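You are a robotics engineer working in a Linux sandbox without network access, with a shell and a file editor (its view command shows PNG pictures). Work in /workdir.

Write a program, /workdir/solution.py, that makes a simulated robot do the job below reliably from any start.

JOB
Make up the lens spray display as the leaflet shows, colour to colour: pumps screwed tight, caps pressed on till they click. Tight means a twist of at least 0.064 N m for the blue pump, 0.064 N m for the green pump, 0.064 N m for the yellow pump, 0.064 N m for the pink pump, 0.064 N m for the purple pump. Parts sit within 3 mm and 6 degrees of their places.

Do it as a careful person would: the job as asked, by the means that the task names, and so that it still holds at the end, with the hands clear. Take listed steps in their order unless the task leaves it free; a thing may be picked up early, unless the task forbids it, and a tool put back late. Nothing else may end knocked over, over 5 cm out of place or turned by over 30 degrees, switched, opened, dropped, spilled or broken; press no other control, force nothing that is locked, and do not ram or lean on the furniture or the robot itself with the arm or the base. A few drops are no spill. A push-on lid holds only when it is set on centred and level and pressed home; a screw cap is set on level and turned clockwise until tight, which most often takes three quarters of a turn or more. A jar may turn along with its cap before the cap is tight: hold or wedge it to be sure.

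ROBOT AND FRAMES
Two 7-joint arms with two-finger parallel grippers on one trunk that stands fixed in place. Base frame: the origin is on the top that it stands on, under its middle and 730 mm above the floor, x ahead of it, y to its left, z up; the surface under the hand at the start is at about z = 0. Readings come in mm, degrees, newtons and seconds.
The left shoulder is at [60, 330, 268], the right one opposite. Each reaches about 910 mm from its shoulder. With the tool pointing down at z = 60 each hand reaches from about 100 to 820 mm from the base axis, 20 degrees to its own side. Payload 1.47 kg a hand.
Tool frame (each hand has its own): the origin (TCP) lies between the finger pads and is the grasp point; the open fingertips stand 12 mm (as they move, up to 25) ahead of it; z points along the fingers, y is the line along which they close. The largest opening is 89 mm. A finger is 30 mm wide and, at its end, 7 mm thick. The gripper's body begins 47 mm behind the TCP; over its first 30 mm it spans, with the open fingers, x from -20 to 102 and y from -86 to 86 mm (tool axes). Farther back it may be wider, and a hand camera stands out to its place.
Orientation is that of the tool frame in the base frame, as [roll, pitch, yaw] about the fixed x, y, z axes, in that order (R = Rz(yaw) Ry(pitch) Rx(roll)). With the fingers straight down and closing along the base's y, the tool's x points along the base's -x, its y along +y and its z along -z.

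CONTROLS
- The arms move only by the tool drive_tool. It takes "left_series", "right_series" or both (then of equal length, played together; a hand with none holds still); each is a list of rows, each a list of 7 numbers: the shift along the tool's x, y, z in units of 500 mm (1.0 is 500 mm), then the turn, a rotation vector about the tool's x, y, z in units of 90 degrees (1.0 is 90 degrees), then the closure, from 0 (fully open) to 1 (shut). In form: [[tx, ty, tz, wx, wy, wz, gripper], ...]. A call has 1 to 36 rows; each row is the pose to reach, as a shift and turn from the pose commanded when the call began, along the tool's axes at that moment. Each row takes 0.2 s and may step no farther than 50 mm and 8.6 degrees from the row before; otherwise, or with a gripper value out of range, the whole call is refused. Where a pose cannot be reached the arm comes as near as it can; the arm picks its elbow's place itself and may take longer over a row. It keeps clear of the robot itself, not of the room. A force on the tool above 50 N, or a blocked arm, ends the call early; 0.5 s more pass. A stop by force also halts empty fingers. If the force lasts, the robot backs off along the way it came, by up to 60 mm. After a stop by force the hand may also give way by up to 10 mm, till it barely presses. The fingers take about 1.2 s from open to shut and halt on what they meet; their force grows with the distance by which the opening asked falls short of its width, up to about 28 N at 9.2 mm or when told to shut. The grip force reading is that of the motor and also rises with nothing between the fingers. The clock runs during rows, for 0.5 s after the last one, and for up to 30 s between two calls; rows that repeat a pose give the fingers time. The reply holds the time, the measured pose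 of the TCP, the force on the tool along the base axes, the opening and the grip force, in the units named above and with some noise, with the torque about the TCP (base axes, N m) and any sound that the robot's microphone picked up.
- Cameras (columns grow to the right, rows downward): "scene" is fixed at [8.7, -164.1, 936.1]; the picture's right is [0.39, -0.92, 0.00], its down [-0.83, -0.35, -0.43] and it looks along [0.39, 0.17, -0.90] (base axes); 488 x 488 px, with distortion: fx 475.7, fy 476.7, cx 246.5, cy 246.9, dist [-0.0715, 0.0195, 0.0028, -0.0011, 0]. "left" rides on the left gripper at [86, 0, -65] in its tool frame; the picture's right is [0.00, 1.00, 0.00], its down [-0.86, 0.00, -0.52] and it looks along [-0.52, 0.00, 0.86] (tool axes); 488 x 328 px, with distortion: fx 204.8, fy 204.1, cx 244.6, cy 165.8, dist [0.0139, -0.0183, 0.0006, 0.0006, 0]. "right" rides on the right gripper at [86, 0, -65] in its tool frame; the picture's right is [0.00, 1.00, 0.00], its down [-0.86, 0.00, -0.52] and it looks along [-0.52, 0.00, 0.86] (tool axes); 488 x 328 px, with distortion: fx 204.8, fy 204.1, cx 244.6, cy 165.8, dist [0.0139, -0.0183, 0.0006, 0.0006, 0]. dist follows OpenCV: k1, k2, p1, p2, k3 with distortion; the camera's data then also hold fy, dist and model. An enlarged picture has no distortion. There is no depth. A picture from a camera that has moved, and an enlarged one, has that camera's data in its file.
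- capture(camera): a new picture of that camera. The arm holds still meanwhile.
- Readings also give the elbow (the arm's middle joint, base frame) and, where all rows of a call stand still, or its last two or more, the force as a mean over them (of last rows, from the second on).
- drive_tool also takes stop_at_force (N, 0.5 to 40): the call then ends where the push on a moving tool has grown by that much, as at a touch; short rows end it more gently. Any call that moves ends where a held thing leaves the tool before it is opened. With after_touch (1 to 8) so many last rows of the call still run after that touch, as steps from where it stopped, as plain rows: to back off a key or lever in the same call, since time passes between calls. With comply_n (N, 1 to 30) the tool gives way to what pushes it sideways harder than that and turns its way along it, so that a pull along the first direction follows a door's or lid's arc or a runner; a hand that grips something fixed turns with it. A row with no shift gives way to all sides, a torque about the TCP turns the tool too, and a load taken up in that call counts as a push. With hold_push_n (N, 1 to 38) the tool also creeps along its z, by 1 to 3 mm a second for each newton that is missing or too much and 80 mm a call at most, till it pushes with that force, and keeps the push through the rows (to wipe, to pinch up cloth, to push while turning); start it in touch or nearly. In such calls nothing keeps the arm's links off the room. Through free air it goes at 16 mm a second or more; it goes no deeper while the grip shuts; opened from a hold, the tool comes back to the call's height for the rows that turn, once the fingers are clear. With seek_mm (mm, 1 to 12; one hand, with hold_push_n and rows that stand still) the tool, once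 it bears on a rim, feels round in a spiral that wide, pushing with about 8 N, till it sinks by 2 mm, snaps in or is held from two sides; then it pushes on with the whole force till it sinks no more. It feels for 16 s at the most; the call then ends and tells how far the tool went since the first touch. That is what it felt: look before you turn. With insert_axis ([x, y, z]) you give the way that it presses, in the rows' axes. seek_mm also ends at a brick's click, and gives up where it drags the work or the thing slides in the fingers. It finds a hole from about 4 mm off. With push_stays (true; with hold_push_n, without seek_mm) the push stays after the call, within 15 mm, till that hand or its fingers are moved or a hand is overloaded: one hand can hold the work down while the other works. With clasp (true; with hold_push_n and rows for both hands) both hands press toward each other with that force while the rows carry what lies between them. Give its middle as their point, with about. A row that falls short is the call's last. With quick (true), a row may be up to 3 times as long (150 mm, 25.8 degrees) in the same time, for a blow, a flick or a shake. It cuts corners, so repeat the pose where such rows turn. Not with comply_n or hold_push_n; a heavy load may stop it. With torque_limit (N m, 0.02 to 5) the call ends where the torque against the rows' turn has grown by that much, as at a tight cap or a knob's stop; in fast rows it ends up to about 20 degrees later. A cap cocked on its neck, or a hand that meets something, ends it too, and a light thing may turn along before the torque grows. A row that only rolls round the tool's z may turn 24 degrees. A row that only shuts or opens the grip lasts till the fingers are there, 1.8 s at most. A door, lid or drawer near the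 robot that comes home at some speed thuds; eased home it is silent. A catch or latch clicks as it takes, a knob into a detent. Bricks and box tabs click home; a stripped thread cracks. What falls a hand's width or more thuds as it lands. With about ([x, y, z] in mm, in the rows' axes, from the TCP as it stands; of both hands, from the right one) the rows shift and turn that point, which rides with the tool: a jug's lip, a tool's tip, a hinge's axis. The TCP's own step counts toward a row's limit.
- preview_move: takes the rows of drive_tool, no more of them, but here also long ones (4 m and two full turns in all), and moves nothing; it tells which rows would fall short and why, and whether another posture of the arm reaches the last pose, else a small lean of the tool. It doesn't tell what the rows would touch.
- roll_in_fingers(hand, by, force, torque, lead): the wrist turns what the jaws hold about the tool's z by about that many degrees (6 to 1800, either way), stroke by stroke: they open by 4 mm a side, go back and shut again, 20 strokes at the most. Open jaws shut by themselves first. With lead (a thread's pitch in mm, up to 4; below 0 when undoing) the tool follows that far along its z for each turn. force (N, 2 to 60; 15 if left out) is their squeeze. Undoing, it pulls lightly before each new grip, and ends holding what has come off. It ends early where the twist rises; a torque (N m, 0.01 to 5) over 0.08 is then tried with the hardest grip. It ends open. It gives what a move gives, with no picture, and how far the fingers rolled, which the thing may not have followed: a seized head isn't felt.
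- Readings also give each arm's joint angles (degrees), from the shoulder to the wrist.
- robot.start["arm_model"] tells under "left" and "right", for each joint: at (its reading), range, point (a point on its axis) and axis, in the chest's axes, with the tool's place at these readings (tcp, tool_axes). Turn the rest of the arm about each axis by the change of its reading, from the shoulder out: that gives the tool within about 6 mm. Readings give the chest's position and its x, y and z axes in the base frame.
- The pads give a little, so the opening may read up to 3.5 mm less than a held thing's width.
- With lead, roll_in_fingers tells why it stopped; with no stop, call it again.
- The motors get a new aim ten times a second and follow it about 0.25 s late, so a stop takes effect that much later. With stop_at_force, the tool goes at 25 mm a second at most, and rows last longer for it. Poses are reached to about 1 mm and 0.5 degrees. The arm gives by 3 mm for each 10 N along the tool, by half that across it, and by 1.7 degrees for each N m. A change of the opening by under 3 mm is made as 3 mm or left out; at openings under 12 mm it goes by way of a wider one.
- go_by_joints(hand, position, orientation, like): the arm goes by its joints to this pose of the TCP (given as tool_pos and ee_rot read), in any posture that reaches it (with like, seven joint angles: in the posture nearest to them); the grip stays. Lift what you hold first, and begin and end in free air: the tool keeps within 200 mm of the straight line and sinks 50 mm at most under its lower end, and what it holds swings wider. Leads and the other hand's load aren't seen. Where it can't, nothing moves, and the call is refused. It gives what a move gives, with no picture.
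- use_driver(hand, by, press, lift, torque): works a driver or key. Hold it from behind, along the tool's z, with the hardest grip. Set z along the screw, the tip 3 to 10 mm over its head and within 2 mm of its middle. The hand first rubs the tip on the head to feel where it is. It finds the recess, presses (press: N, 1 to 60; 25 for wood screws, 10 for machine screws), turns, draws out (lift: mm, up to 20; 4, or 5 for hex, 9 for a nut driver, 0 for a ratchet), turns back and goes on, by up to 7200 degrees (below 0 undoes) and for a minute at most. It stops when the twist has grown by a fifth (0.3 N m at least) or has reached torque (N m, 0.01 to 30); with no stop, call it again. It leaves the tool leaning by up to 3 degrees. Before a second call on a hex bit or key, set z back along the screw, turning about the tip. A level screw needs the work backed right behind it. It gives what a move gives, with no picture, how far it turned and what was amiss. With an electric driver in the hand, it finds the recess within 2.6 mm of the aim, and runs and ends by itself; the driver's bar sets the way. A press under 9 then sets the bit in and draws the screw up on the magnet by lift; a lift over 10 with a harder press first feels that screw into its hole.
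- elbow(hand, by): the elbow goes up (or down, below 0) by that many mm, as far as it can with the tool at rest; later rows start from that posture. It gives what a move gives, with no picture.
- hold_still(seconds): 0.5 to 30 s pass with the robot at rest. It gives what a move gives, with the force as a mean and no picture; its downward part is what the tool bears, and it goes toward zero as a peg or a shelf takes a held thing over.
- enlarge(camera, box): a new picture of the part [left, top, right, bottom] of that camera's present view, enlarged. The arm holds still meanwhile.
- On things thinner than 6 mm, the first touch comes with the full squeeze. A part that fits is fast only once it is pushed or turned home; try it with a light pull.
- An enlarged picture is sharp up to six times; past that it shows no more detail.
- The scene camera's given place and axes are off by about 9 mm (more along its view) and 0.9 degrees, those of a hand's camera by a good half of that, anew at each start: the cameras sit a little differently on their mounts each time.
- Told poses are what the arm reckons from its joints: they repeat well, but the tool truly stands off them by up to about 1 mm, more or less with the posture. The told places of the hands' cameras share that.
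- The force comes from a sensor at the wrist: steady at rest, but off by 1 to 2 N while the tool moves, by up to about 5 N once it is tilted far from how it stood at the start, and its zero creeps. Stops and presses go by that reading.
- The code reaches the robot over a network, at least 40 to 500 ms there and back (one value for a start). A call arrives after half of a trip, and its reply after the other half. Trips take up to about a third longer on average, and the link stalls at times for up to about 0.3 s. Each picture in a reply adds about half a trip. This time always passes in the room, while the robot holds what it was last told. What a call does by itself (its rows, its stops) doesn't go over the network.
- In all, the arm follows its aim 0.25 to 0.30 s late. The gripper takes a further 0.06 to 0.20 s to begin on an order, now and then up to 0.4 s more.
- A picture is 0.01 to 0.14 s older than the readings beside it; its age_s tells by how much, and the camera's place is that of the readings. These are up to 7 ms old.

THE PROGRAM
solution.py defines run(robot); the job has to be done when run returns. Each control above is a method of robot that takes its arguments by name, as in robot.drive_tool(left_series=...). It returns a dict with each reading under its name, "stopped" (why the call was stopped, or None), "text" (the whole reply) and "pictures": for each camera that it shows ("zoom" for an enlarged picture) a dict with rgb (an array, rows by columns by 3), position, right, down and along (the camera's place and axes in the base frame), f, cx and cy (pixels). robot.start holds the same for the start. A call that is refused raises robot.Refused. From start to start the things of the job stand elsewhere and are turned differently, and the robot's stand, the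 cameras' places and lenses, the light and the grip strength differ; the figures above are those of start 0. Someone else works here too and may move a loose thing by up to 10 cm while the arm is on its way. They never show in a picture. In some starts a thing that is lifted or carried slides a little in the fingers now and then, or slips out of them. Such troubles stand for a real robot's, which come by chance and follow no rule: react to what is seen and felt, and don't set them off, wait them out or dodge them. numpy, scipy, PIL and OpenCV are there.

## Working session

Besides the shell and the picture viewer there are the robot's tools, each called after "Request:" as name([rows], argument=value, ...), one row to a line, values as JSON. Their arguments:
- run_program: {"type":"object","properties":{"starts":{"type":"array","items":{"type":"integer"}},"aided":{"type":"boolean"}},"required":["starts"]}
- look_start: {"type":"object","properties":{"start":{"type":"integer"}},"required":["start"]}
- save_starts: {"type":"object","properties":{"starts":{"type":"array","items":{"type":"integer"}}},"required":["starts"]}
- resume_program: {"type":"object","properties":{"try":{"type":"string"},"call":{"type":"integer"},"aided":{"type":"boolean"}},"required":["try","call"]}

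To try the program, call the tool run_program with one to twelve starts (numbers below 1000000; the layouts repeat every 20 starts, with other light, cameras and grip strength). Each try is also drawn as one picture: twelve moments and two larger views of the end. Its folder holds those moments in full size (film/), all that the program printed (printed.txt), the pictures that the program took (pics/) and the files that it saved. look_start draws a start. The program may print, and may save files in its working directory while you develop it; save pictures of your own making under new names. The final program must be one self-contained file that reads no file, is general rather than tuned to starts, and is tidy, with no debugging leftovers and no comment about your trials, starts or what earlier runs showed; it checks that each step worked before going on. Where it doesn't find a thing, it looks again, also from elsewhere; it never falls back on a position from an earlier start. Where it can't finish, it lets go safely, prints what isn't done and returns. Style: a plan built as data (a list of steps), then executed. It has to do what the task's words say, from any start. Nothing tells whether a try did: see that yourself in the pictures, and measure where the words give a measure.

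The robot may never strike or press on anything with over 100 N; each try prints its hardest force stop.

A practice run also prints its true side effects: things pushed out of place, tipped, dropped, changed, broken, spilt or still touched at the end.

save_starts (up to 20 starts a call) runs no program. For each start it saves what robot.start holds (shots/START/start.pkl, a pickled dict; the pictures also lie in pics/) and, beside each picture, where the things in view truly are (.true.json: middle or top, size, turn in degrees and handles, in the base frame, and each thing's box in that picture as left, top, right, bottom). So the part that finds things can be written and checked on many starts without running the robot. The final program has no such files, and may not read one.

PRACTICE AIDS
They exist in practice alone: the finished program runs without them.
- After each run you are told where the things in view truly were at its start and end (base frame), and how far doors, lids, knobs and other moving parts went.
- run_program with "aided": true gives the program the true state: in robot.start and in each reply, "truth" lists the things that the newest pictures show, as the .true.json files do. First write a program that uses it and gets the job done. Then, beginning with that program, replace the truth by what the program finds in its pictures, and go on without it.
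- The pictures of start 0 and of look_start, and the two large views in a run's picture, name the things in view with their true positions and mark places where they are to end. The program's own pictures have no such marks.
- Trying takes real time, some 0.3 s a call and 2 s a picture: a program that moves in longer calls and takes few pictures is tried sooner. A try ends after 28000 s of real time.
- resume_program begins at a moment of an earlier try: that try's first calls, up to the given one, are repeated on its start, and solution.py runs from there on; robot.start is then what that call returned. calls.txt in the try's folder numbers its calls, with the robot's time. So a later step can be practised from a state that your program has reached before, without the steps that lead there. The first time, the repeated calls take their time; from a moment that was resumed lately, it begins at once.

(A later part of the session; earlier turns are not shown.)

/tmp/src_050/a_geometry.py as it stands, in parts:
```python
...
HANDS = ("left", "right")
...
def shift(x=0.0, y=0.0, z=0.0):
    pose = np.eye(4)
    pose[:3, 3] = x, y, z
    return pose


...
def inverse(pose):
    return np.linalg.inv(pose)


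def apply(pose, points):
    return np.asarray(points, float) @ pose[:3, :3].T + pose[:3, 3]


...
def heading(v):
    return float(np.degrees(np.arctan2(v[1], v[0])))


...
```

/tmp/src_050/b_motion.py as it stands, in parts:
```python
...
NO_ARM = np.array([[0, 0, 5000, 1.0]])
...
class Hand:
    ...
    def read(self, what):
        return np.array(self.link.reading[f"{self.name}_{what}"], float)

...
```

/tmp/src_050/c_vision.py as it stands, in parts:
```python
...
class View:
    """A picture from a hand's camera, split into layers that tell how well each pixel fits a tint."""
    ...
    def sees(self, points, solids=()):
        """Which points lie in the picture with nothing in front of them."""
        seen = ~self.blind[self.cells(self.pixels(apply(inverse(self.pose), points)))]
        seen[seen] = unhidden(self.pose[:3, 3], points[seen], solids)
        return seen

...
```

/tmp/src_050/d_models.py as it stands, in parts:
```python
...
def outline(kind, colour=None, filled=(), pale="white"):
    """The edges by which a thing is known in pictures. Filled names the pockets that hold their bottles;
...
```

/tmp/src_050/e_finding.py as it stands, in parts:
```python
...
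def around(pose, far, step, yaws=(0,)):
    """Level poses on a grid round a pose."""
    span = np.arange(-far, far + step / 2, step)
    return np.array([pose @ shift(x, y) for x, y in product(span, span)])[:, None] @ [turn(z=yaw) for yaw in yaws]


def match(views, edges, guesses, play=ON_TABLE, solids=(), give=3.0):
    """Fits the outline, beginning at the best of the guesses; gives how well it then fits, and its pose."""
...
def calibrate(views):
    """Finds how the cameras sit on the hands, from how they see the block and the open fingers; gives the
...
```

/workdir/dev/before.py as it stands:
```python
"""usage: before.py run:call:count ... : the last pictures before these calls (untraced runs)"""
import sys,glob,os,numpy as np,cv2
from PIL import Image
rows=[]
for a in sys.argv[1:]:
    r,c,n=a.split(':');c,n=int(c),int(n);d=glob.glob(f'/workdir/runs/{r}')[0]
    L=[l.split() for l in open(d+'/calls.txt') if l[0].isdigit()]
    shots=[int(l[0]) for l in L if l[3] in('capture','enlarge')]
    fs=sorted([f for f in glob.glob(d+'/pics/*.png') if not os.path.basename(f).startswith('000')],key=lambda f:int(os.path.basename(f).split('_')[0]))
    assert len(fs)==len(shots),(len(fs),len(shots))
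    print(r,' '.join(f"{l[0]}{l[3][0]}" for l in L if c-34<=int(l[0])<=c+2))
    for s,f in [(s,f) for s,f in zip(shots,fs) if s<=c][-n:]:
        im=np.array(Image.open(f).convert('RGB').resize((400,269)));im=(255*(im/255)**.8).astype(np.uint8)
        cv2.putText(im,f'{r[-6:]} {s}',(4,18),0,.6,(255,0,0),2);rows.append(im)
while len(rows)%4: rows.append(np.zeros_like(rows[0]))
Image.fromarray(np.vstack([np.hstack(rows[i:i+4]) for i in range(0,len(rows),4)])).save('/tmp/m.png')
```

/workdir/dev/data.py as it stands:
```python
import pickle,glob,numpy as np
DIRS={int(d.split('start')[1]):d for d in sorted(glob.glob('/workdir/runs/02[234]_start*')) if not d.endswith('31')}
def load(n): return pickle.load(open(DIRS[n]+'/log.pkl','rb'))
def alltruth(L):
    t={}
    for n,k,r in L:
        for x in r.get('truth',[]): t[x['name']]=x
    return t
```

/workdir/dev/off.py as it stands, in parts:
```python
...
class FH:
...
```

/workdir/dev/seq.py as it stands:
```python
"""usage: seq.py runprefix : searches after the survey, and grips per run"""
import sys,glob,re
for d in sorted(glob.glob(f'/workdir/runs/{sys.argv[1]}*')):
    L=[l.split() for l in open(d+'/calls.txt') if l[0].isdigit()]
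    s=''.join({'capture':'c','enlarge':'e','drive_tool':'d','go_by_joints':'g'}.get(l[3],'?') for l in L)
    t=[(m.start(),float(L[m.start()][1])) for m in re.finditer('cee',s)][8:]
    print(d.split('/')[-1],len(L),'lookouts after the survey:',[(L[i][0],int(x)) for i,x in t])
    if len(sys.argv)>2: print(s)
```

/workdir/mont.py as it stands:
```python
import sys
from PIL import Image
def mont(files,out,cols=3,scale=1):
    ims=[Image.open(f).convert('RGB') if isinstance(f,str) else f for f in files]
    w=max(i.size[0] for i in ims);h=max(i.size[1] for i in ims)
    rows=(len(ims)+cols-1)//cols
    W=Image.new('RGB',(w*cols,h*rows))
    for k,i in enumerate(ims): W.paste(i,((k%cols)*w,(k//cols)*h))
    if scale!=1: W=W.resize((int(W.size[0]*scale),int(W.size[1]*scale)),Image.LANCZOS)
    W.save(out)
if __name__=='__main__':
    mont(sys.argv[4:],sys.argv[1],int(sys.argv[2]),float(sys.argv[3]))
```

View /tmp/ends.png

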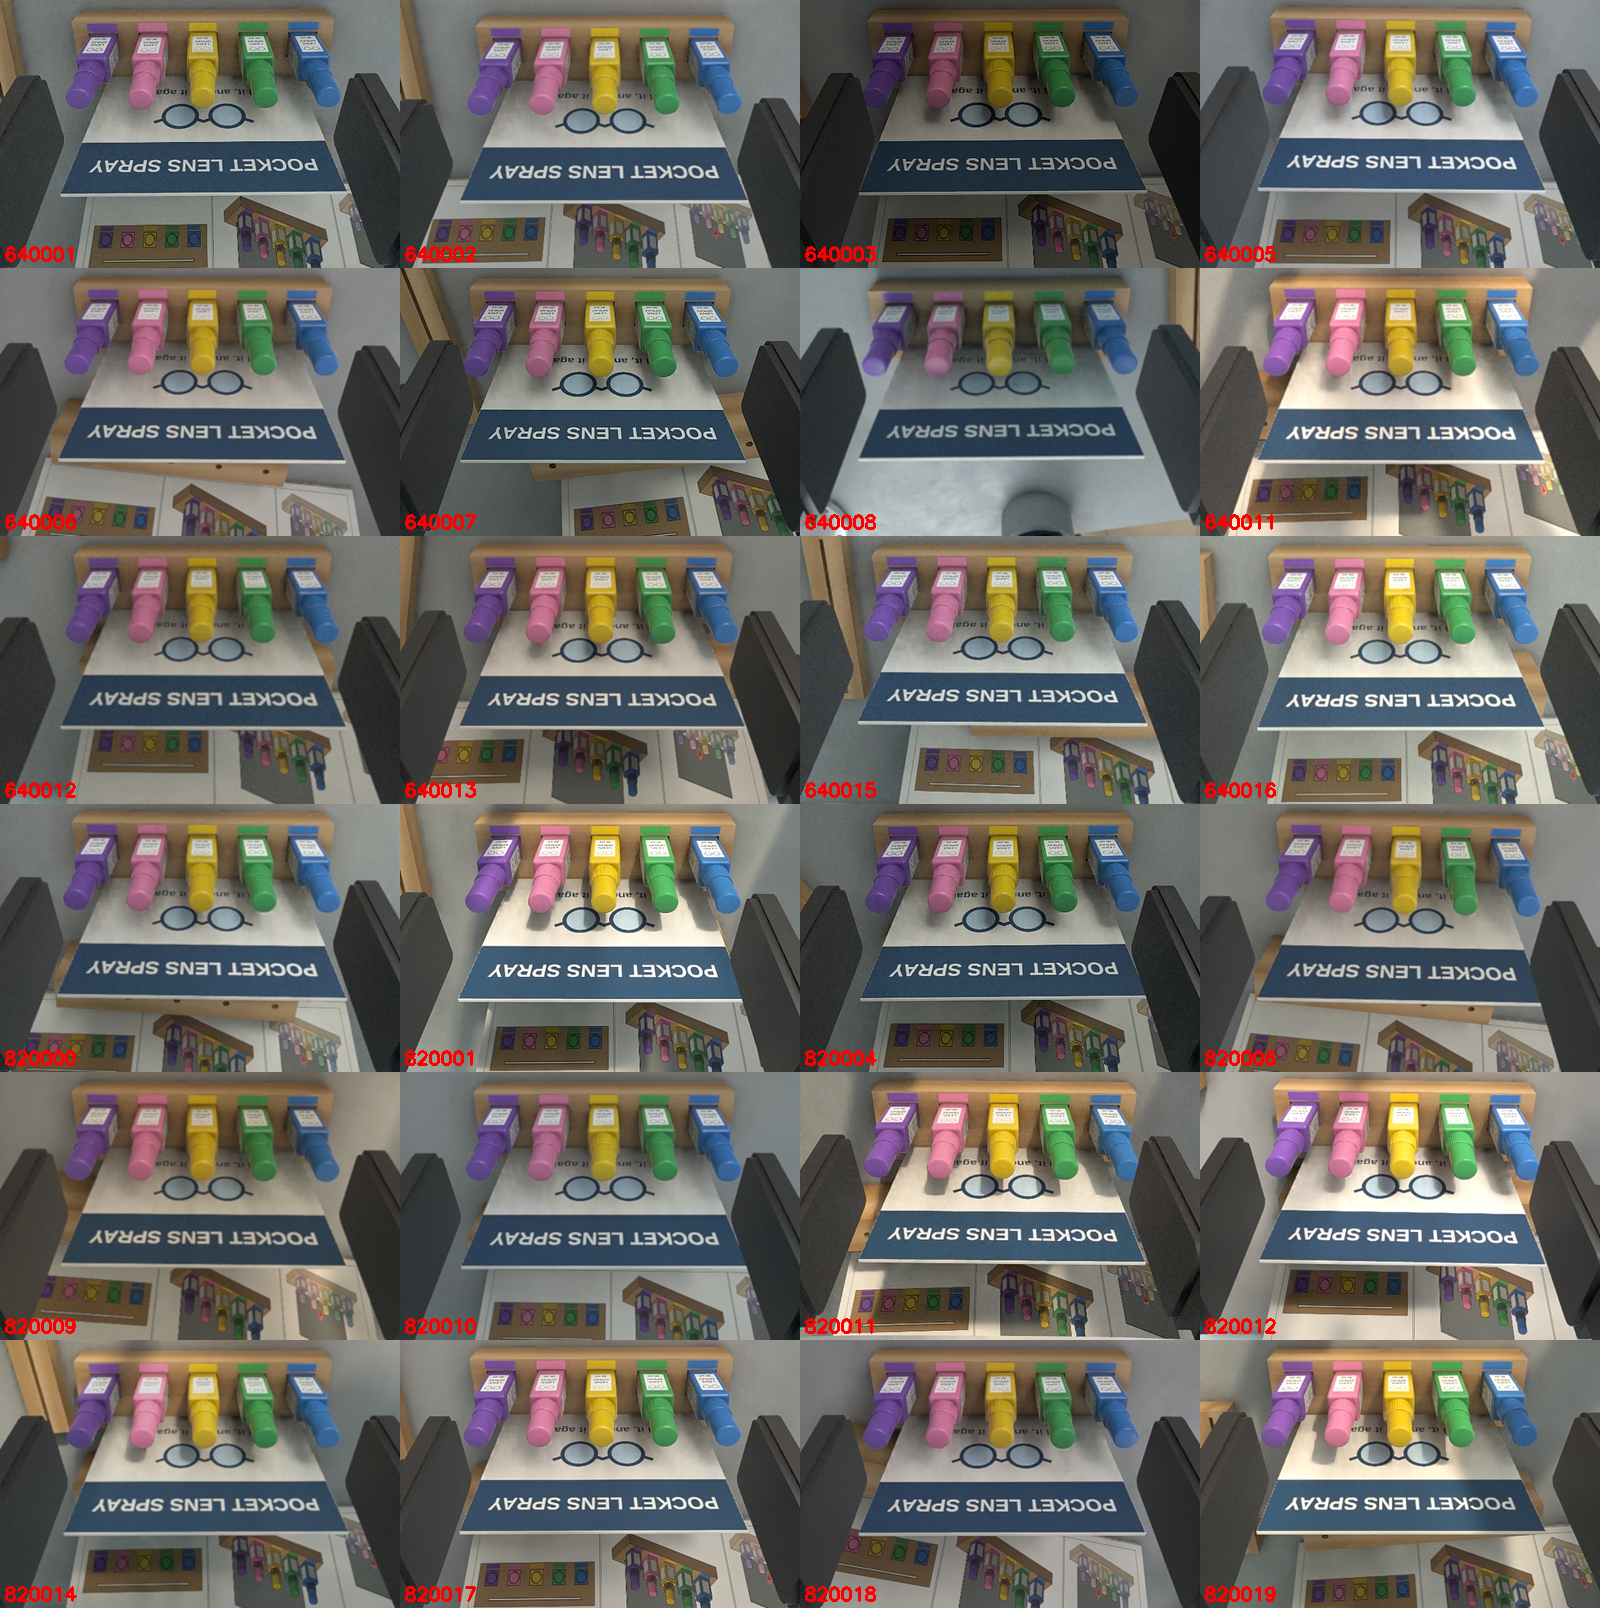

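View /workdir/runs/052_start820011/film.png

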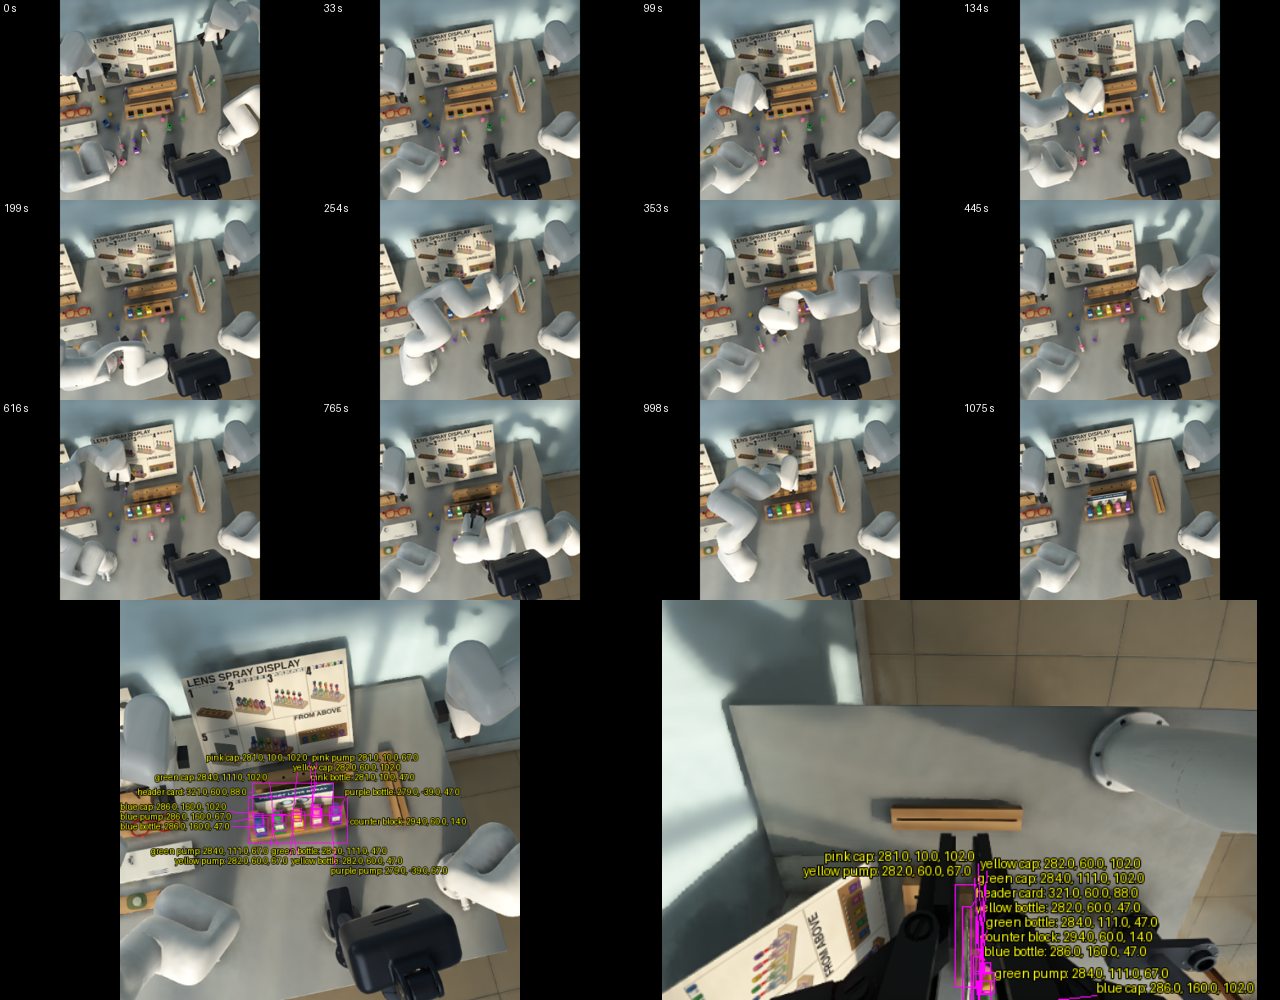

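```bash
cd /workdir; ls runs/052_start820011/pics | head -8; cat $(ls runs/052_start820011/pics/*left.json | sed -n 3p); echo; cat dev/off.py; sed -n 1,75p src/c_vision.py; python3 dev/seq.py 052_start820011 x
```

```text
000_left.json
000_left.png
000_right.json
000_right.png
000_scene.json
000_scene.png
006_left.json
006_left.png
{"position": [329.3, 61.3, 370.4], "right": [0.9402, 0.3408, 0.0025], "down": [0.336, -0.9281, 0.1602], "along": [0.0569, -0.1498, -0.9871], "f": 204.8, "cx": 244.6, "cy": 165.8, "fy": 204.1, "dist": [0.0139, -0.0183, 0.0006, 0.0006, 0], "model": "radial", "age_s": 0.035}
"""offline helpers: exec the sources, build views from logs"""
import sys,glob,time;sys.path[:0]=['/workdir/dev','/workdir']
for f in sorted(glob.glob('/workdir/src/[a-z]_*.py')): exec(compile(open(f).read(),f,'exec'))
from data import *
from mont import mont
from PIL import Image
np.set_printoptions(precision=2,suppress=True,linewidth=200)
class FH:
    def __init__(s,name): s.name=name;s.mount=None;s.cast=None
    def set(s,r):
        s.pose=shift(*r[s.name+'_tool_pos']);s.pose[:3,:3]=Rotation.from_euler('xyz',r[s.name+'_ee_rot'],degrees=True).as_matrix();s.width=r[s.name+'_gripper_width']
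def views_of(L,H=None):
    H=H or {n:FH(n) for n in HANDS};out=[];last=None
    for i,(a,k,r) in enumerate(L):
        if 'left_tool_pos' in r: last=r
        if a in('capture','enlarge') and k['camera']!='scene':
            h=H[k['camera']];h.set(last);v=View(list(r['pictures'].values())[0],h,NO_ARM);v.box=k.get('box');v.i=i;v.truth={t['name']:t for t in r.get('truth',[])};out.append(v)
    return H,out
def draw(v,items,scale=2,solids=(),reach=None,gain=1.3):
    im=np.clip(255*(v.rgb/255)**(1/gain),0,255).astype(np.uint8);im[v.blind,0]=np.minimum(im[v.blind,0].astype(int)+25,255)
    im=cv2.resize(im,None,fx=scale,fy=scale,interpolation=cv2.INTER_CUBIC)
    for e,p in items:
        _,i,loc,out=e.shown(v,p[None],solids)
        for u,o in zip(v.pixels(loc),out):
            a=(u+.5)*scale-.5;cv2.line(im,tuple((a*16).astype(int).tolist()),tuple(((a+o*2.5)*16).astype(int).tolist()),(255,0,0),1,cv2.LINE_AA,4)
    return Image.fromarray(im)
def tpose(t): return flat(t['centre'][0],t['centre'][1],t['yaw'])

def survey_views(n):
    L=load(n);H,V=views_of(L);T=alltruth(L);cal=pickle.load(open('/tmp/cal.pkl','rb'))[n]
    for k in H:H[k].mount=cal[0][k]
    for v in V:v.mask()
    return H,V,T,cal[1]
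def crop(v,items,X,half,size=300,solids=(),gain=1.3):
    l=apply(inverse(v.pose),X);u=v.pixels(l);r=half*v.focal/l[2];k=size/2/r
    M=np.array([[k,0,size/2-k*u[0]],[0,k,size/2-k*u[1]]])
    im=np.clip(255*(v.rgb/255)**(1/gain),0,255).astype(np.uint8);im[v.blind,0]=np.minimum(im[v.blind,0].astype(int)+25,255)
    im=cv2.warpAffine(im,M,(size,size),flags=cv2.INTER_CUBIC)
    for e,p in items:
        _,i,loc,out=e.shown(v,p[None],solids)
        for a,o in zip(v.pixels(loc)@M[:,:2].T+M[:,2],out):
            cv2.line(im,tuple((a*16).astype(int).tolist()),tuple(((a+o*2)*16).astype(int).tolist()),(255,0,0),1,cv2.LINE_AA,4)
    return Image.fromarray(im)
def bestview(V,X,k=0):
    c=[v for v in V if v.sees(np.array([X])).all()]
    return sorted(c,key=lambda v:-v.focal/norm(v.pose[:3,3]-X))[min(k,len(c)-1)]


# ---------------------------------------------------------------- pictures

# Hue, the difference in hue at which a tint has faded out, and the saturation at which it is full.
TINTS = {"blue": (215, 26, 0.55), "green": (131, 45, 0.42), "yellow": (49, 14, 0.62), "pink": (334, 30, 0.38),
         "purple": (265, 32, 0.42), "wood": (28, 14, 0.35), "navy": (213, 26, 0.42)}
LAYERS = (*TINTS, "white", "dark", "any")


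def twist(six):
    """A small move: three shifts and three turns."""
    return shift(*six[:3]) @ turn(*six[3:])


class View:
    """A picture from a hand's camera, split into layers that tell how well each pixel fits a tint."""

    def __init__(self, picture, hand, other_arm):
        self.hand, self.tool, self.width, self.other_arm = hand, hand.pose, hand.width, other_arm
        self.wide = "dist" in picture
        if hand.mount is None:
            told = shift(*picture["position"])
            told[:3, :3] = Rotation.from_matrix(
                np.transpose([picture[axis] for axis in ("right", "down", "along")])).as_matrix()
            hand.mount = inverse(self.tool) @ told
        self.focal, self.centre = picture["f"], np.array([picture["cx"], picture["cy"]])
        rgb = np.asarray(picture["rgb"], np.float32)
        if self.wide:
            lens = np.array([[self.focal, 0, picture["cx"]], [0, picture["fy"], picture["cy"]], [0, 0, 1]])
            plain = np.array([[self.focal, 0, picture["cx"]], [0, self.focal, picture["cy"]], [0, 0, 1]])
            maps = cv2.initUndistortRectifyMap(lens, np.array(picture["dist"], float), None, plain,
                                               rgb.shape[1::-1], cv2.CV_32FC1)
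            rgb = cv2.remap(rgb, *maps, cv2.INTER_CUBIC, borderMode=cv2.BORDER_REPLICATE).clip(0)
        rgb = cv2.GaussianBlur(rgb, (0, 0), 0.7) + 1
        if hand.cast is None:
            ratios = (rgb / rgb[..., 1:2])[rgb[..., 1] > 50]
            hand.cast = np.median(ratios[abs(ratios - 1).max(1) < 0.2], 0)
        self.rgb = rgb / hand.cast
        hue, saturation, value = cv2.split(cv2.cvtColor(self.rgb, cv2.COLOR_RGB2HSV))
        saturation *= value / (value + 3)
        layers = [np.clip(2 - 2 * abs(wrap(hue - middle)) / spread, 0, 1)
                  * np.clip((saturation / full - 0.35) / 0.65, 0, 1) for middle, spread, full in TINTS.values()]
        layers += [2.5 * np.log(self.rgb.min(2) + 8), -1.5 * np.log(value + 8), 4 * np.log(self.rgb.min(2) + 8)]
        self.layers = np.array(layers, np.float16)
        self.mask()

    @property
    def pose(self):
        return self.tool @ self.hand.mount

    def pixels(self, local):
        """Where points in the camera's frame appear."""
        return self.centre + self.focal * local[..., :2] / np.maximum(local[..., 2:], 1)

    def mask(self, fingers=True):
        """Marks as blind the picture's rim, and what the other arm and the hand's own fingers hide."""
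        blind = np.ones(self.rgb.shape[:2], np.uint8)
        blind[2:-2, 2:-2] = 0
        own = hand_spheres(round(self.width))
        own = own[(own[:, 3] < 11) & (abs(own[:, 0]) < 20) & fingers]
        local = apply(inverse(self.pose), np.vstack([apply(self.tool, own[:, :3]), self.other_arm[:, :3]]))
        for pixel, depth, radius in zip(self.pixels(local), local[:, 2], np.r_[own[:, 3], self.other_arm[:, 3]]):
            if depth > max(25, 2 * radius):
                cv2.circle(blind, pixel.round().astype(int).tolist(), int((radius + 1.5) * self.focal / depth), 1, -1)
        self.blind = blind.astype(bool)

    def cells(self, pixels):
        """The rows and columns nearest to the pixels."""
        height, width = self.blind.shape
        return (np.clip(pixels[..., 1] + 0.5, 0, height - 1).astype(int),
                np.clip(pixels[..., 0] + 0.5, 0, width - 1).astype(int))

    def sees(self, points, solids=()):
        """Which points lie in the picture with nothing in front of them."""
052_start820011 555 lookouts after the survey: []
dgggceegceegceegceegceegceegceegceedgcedddgcdcedddcedgcedddgcdceddddddddcedgcedddgcdceddddddcedggcedddggcdcedddcedgcedddgcdceddddddcedggcecedddggcdceddddggcedddddddddddddddddddddggcecedddggcdceddddggcedddddddddddddddddddddgggcecedddggcddddcedggcecedddggcdceddddggcedddddddddddddddddddddgcecedddgcddddcedgceceddgcedddddddcdgcecedddgcddddcedgcecedddggccedceddddggcedddddddddddddddddddddgcecedddgggcdceddddggcedddddddddddddddddddddggcedddgcdcedddddgcedddgcdcedddddgcedddgcdcedddddgcedddgcdcedddddgcedddgcdcedddddgcedddddddcdggcedddgggccedddceddddddggdcedgceg
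```

```bash
cd /workdir; cat > dev/drift.py <<'E'
"""usage: drift.py run x y yaw [last call] : the block's pose through an untraced run, from its wide pictures"""
exec(open('/workdir/dev/off.py').read())
import json,os
d='/workdir/runs/'+sys.argv[1];x,y,yaw=map(float,sys.argv[2:5]);last=int(sys.argv[5]) if len(sys.argv)>5 else 9999
L=[l.split() for l in open(d+'/calls.txt') if l[0].isdigit()]
sh=[int(l[0]) for l in L if l[3] in('capture','enlarge')]
fs=sorted([f for f in glob.glob(d+'/pics/*.png') if not os.path.basename(f).startswith('000')],key=lambda f:int(os.path.basename(f).split('_')[0]))
H={n:FH(n) for n in HANDS}
def pose_of(p):
    T=shift(*p['position']);T[:3,:3]=Rotation.from_matrix(np.transpose([p[a] for a in('right','down','along')])).as_matrix();return T
MOUNT=shift(86,0,-65);MOUNT[:3,:3]=Rotation.from_matrix(np.transpose([[0,1,0],[-.856,0,-.517],[-.517,0,.856]])).as_matrix()
def view(k,width):
    global hand
    p=json.load(open(fs[k][:-3]+'json'));p['rgb']=np.array(Image.open(fs[k]).convert('RGB'))
    n=fs[k].split('_')[-1][:-4]
    if n!='zoom': hand=H[n]
    hand.pose=pose_of(p)@inverse(MOUNT);hand.width=width
    return View(p,hand,NO_ARM)
V=[view(k,88.7) for k in range(24)]
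block=calibrate(V);print('survey',block[:2,3],heading(block[:,0]))
for k in range(24,len(fs)):
    if sh[k]>last: break
    if 'zoom' in fs[k]: continue
    v=view(k,40)
    if v.sees(apply(block,outline('block').point)).mean()<.4: continue
    s,p=match([v],outline('block'),around(block,8,2,(-2,0,2)),(8,8,0,0,0,5),give=2)
    if s>.4: print(sh[k],v.hand.name,round(s,2),p[:2,3],round(heading(p[:,0]),1))
E
timeout 500 python3 dev/drift.py 052_start820011 300 57 -91 260
```

```text
survey [299.75  58.42] -91.23295480629938
38 left 0.76 [299.53  58.71] -91.1
44 left 0.43 [299.    57.87] -91.5
51 left 0.67 [299.3   58.32] -91.3
55 left 0.6 [301.29  59.89] -91.4
73 left 0.61 [294.43  63.02] -91.6
77 left 0.53 [294.83  62.69] -91.4
83 left 0.63 [295.29  63.71] -91.5
85 left 0.6 [295.65  63.4 ] -91.6
93 left 0.61 [295.19  63.38] -91.5
105 left 0.47 [294.54  63.09] -91.5
107 left 0.46 [294.93  62.76] -91.4
112 left 0.51 [294.56  62.96] -91.3
122 left 0.45 [294.57  62.34] -91.4
148 right 0.42 [294.71  60.75] -91.4
156 left 0.4 [294.47  62.5 ] -91.4
```

```bash
cd /workdir; sed -n 50,76p runs/052_start820011/calls.txt | tr '\n' ';'; python3 dev/before.py 052_start820011:74:8 052_start820000:399:4 052_start820001:142:4 052_start820006:228:4 052_start820009:334:4
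```

```text
50 110.8 s drive_tool;51 111.0 s capture;52 111.3 s enlarge;53 112.8 s drive_tool;54 116.8 s go_by_joints;55 117.0 s capture;56 117.3 s enlarge;57 122.5 s drive_tool;58 124.0 s drive_tool;59 125.5 s drive_tool;60 129.9 s go_by_joints;61 130.1 s capture;62 134.2 s drive_tool;63 134.4 s capture;64 134.7 s enlarge;65 137.1 s drive_tool;66 138.5 s drive_tool;67 143.2 s drive_tool;68 144.3 s drive_tool;69 155.8 s drive_tool;70 156.9 s drive_tool;71 158.4 s drive_tool;72 159.9 s drive_tool;73 160.1 s capture;74 160.4 s enlarge;75 162.0 s drive_tool;76 165.2 s go_by_joints;052_start820011 40d 41d 42d 43g 44c 45d 46c 47e 48d 49d 50d 51c 52e 53d 54g 55c 56e 57d 58d 59d 60g 61c 62d 63c 64e 65d 66d 67d 68d 69d 70d 71d 72d 73c 74e 75d 76g
052_start820000 365c 366e 367d 368d 369d 370d 371d 372g 373c 374e 375d 376d 377d 378g 379c 380d 381c 382e 383d 384d 385d 386d 387d 388g 389g 390c 391e 392d 393d 394d 395d 396d 397g 398g 399c 400e 401e
052_start820001 108c 109e 110d 111g 112g 113c 114e 115d 116d 117d 118g 119g 120c 121d 122c 123e 124d 125d 126d 127c 128e 129d 130g 131g 132c 133e 134c 135e 136d 137d 138d 139d 140d 141g 142c 143e 144e
052_start820006 194e 195d 196d 197d 198d 199d 200d 201d 202d 203d 204d 205d 206d 207d 208d 209d 210d 211d 212d 213d 214d 215d 216g 217c 218e 219c 220e 221d 222d 223d 224d 225d 226g 227g 228c 229e 230e
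052_start820009 300d 301d 302d 303d 304d 305d 306d 307d 308d 309g 310c 311e 312d 313d 314d 315d 316d 317d 318d 319c 320d 321g 322g 323c 324e 325c 326e 327d 328d 329d 330d 331d 332d 333g 334c 335e 336e
```

View /tmp/m.png

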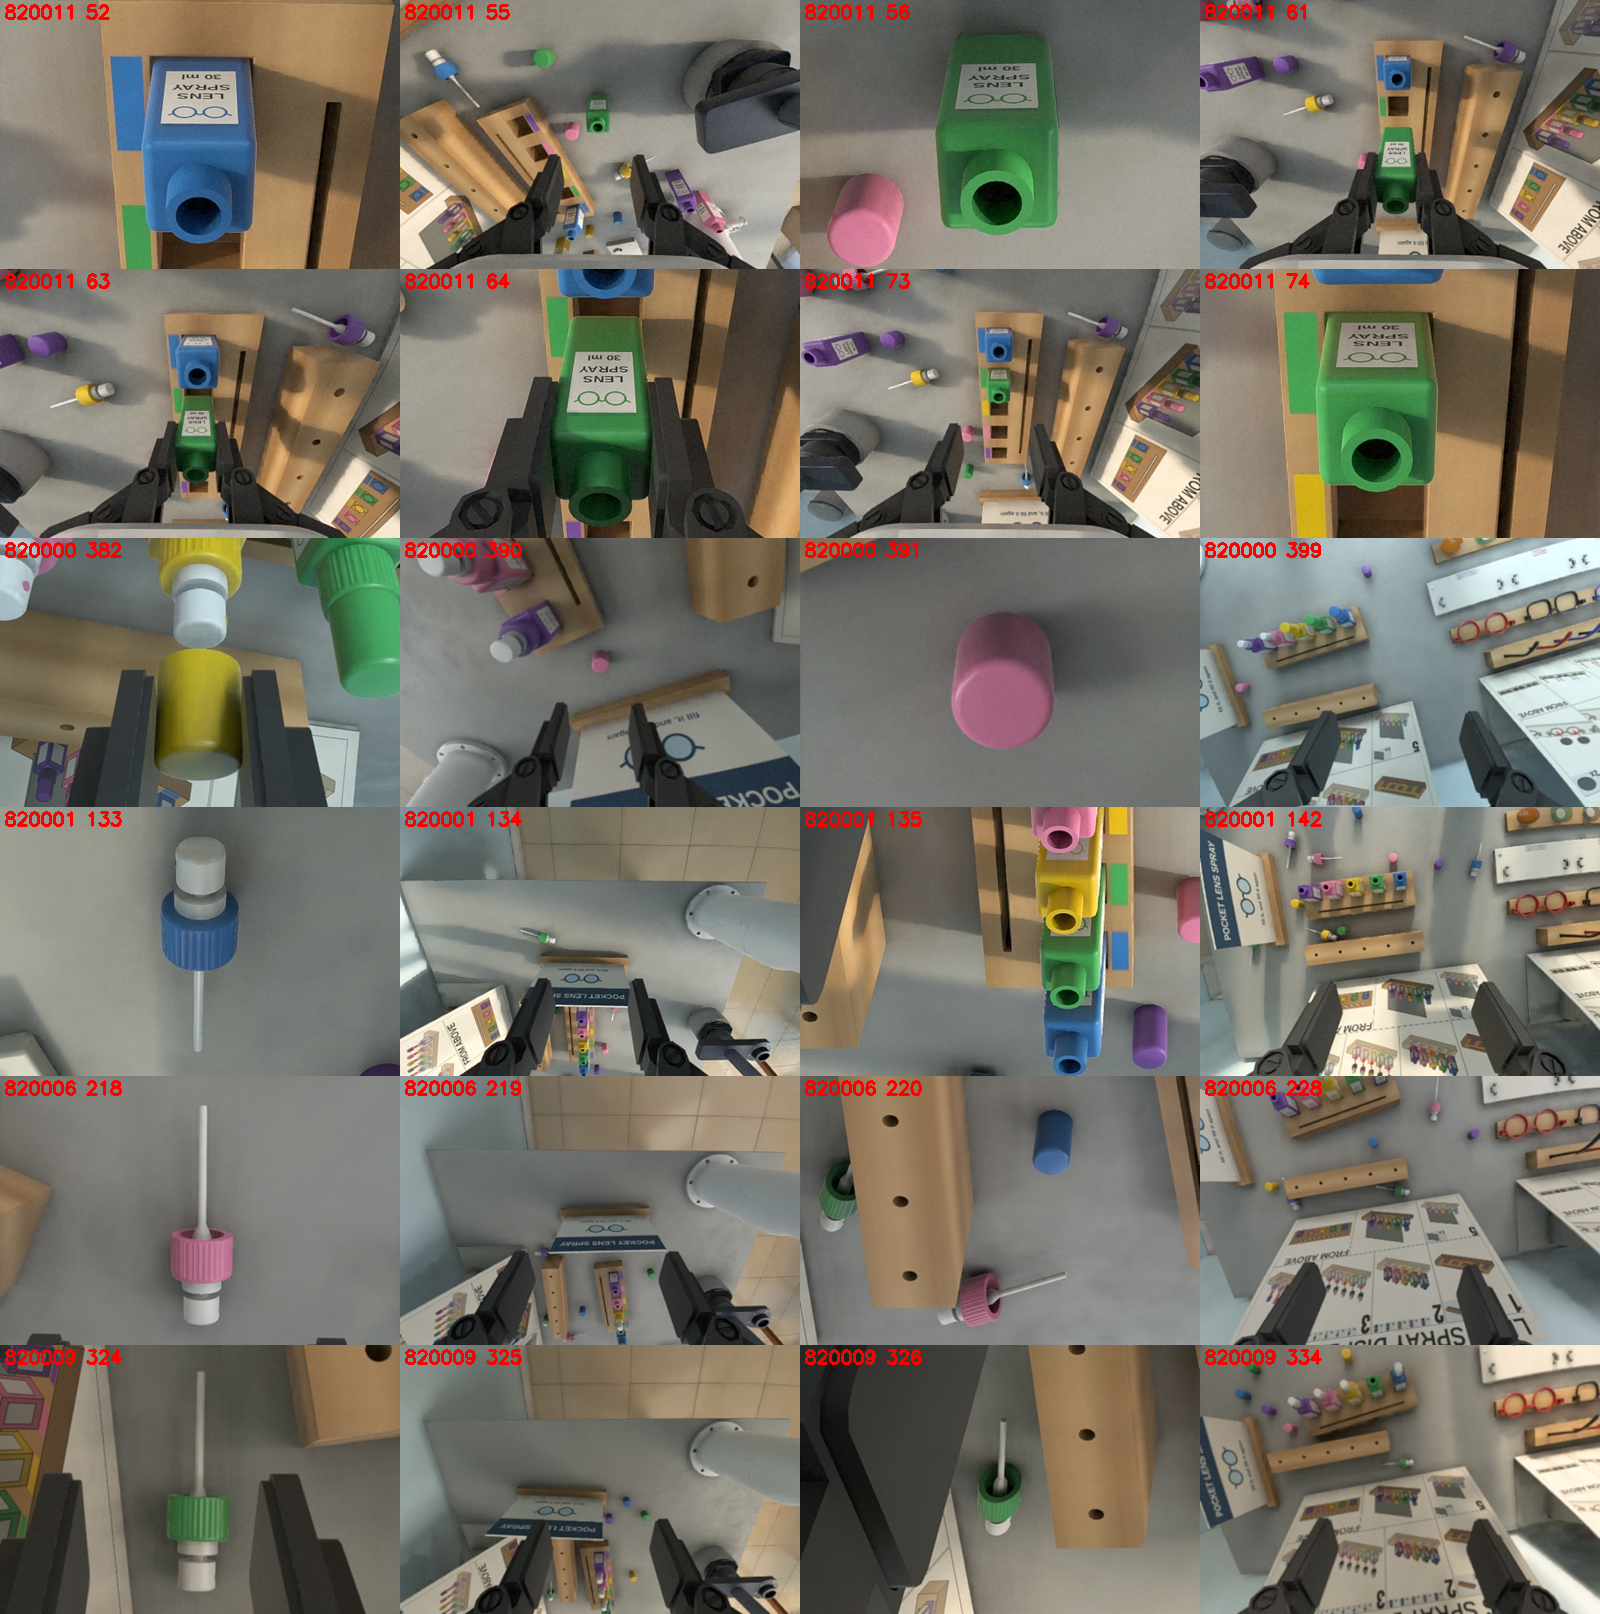

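```bash
cd /workdir; cmp solution.py runs/052_start820012/solution.py && cmp solution.py runs/051_start640001/solution.py && echo identical; cat runs/05[12]_*/printed.txt | sort | uniq -c; grep -nE "open\(|pickle|truth|trace|TODO|debug" solution.py | wc -l
```

```text
identical
     24 The display is made up.
0
```

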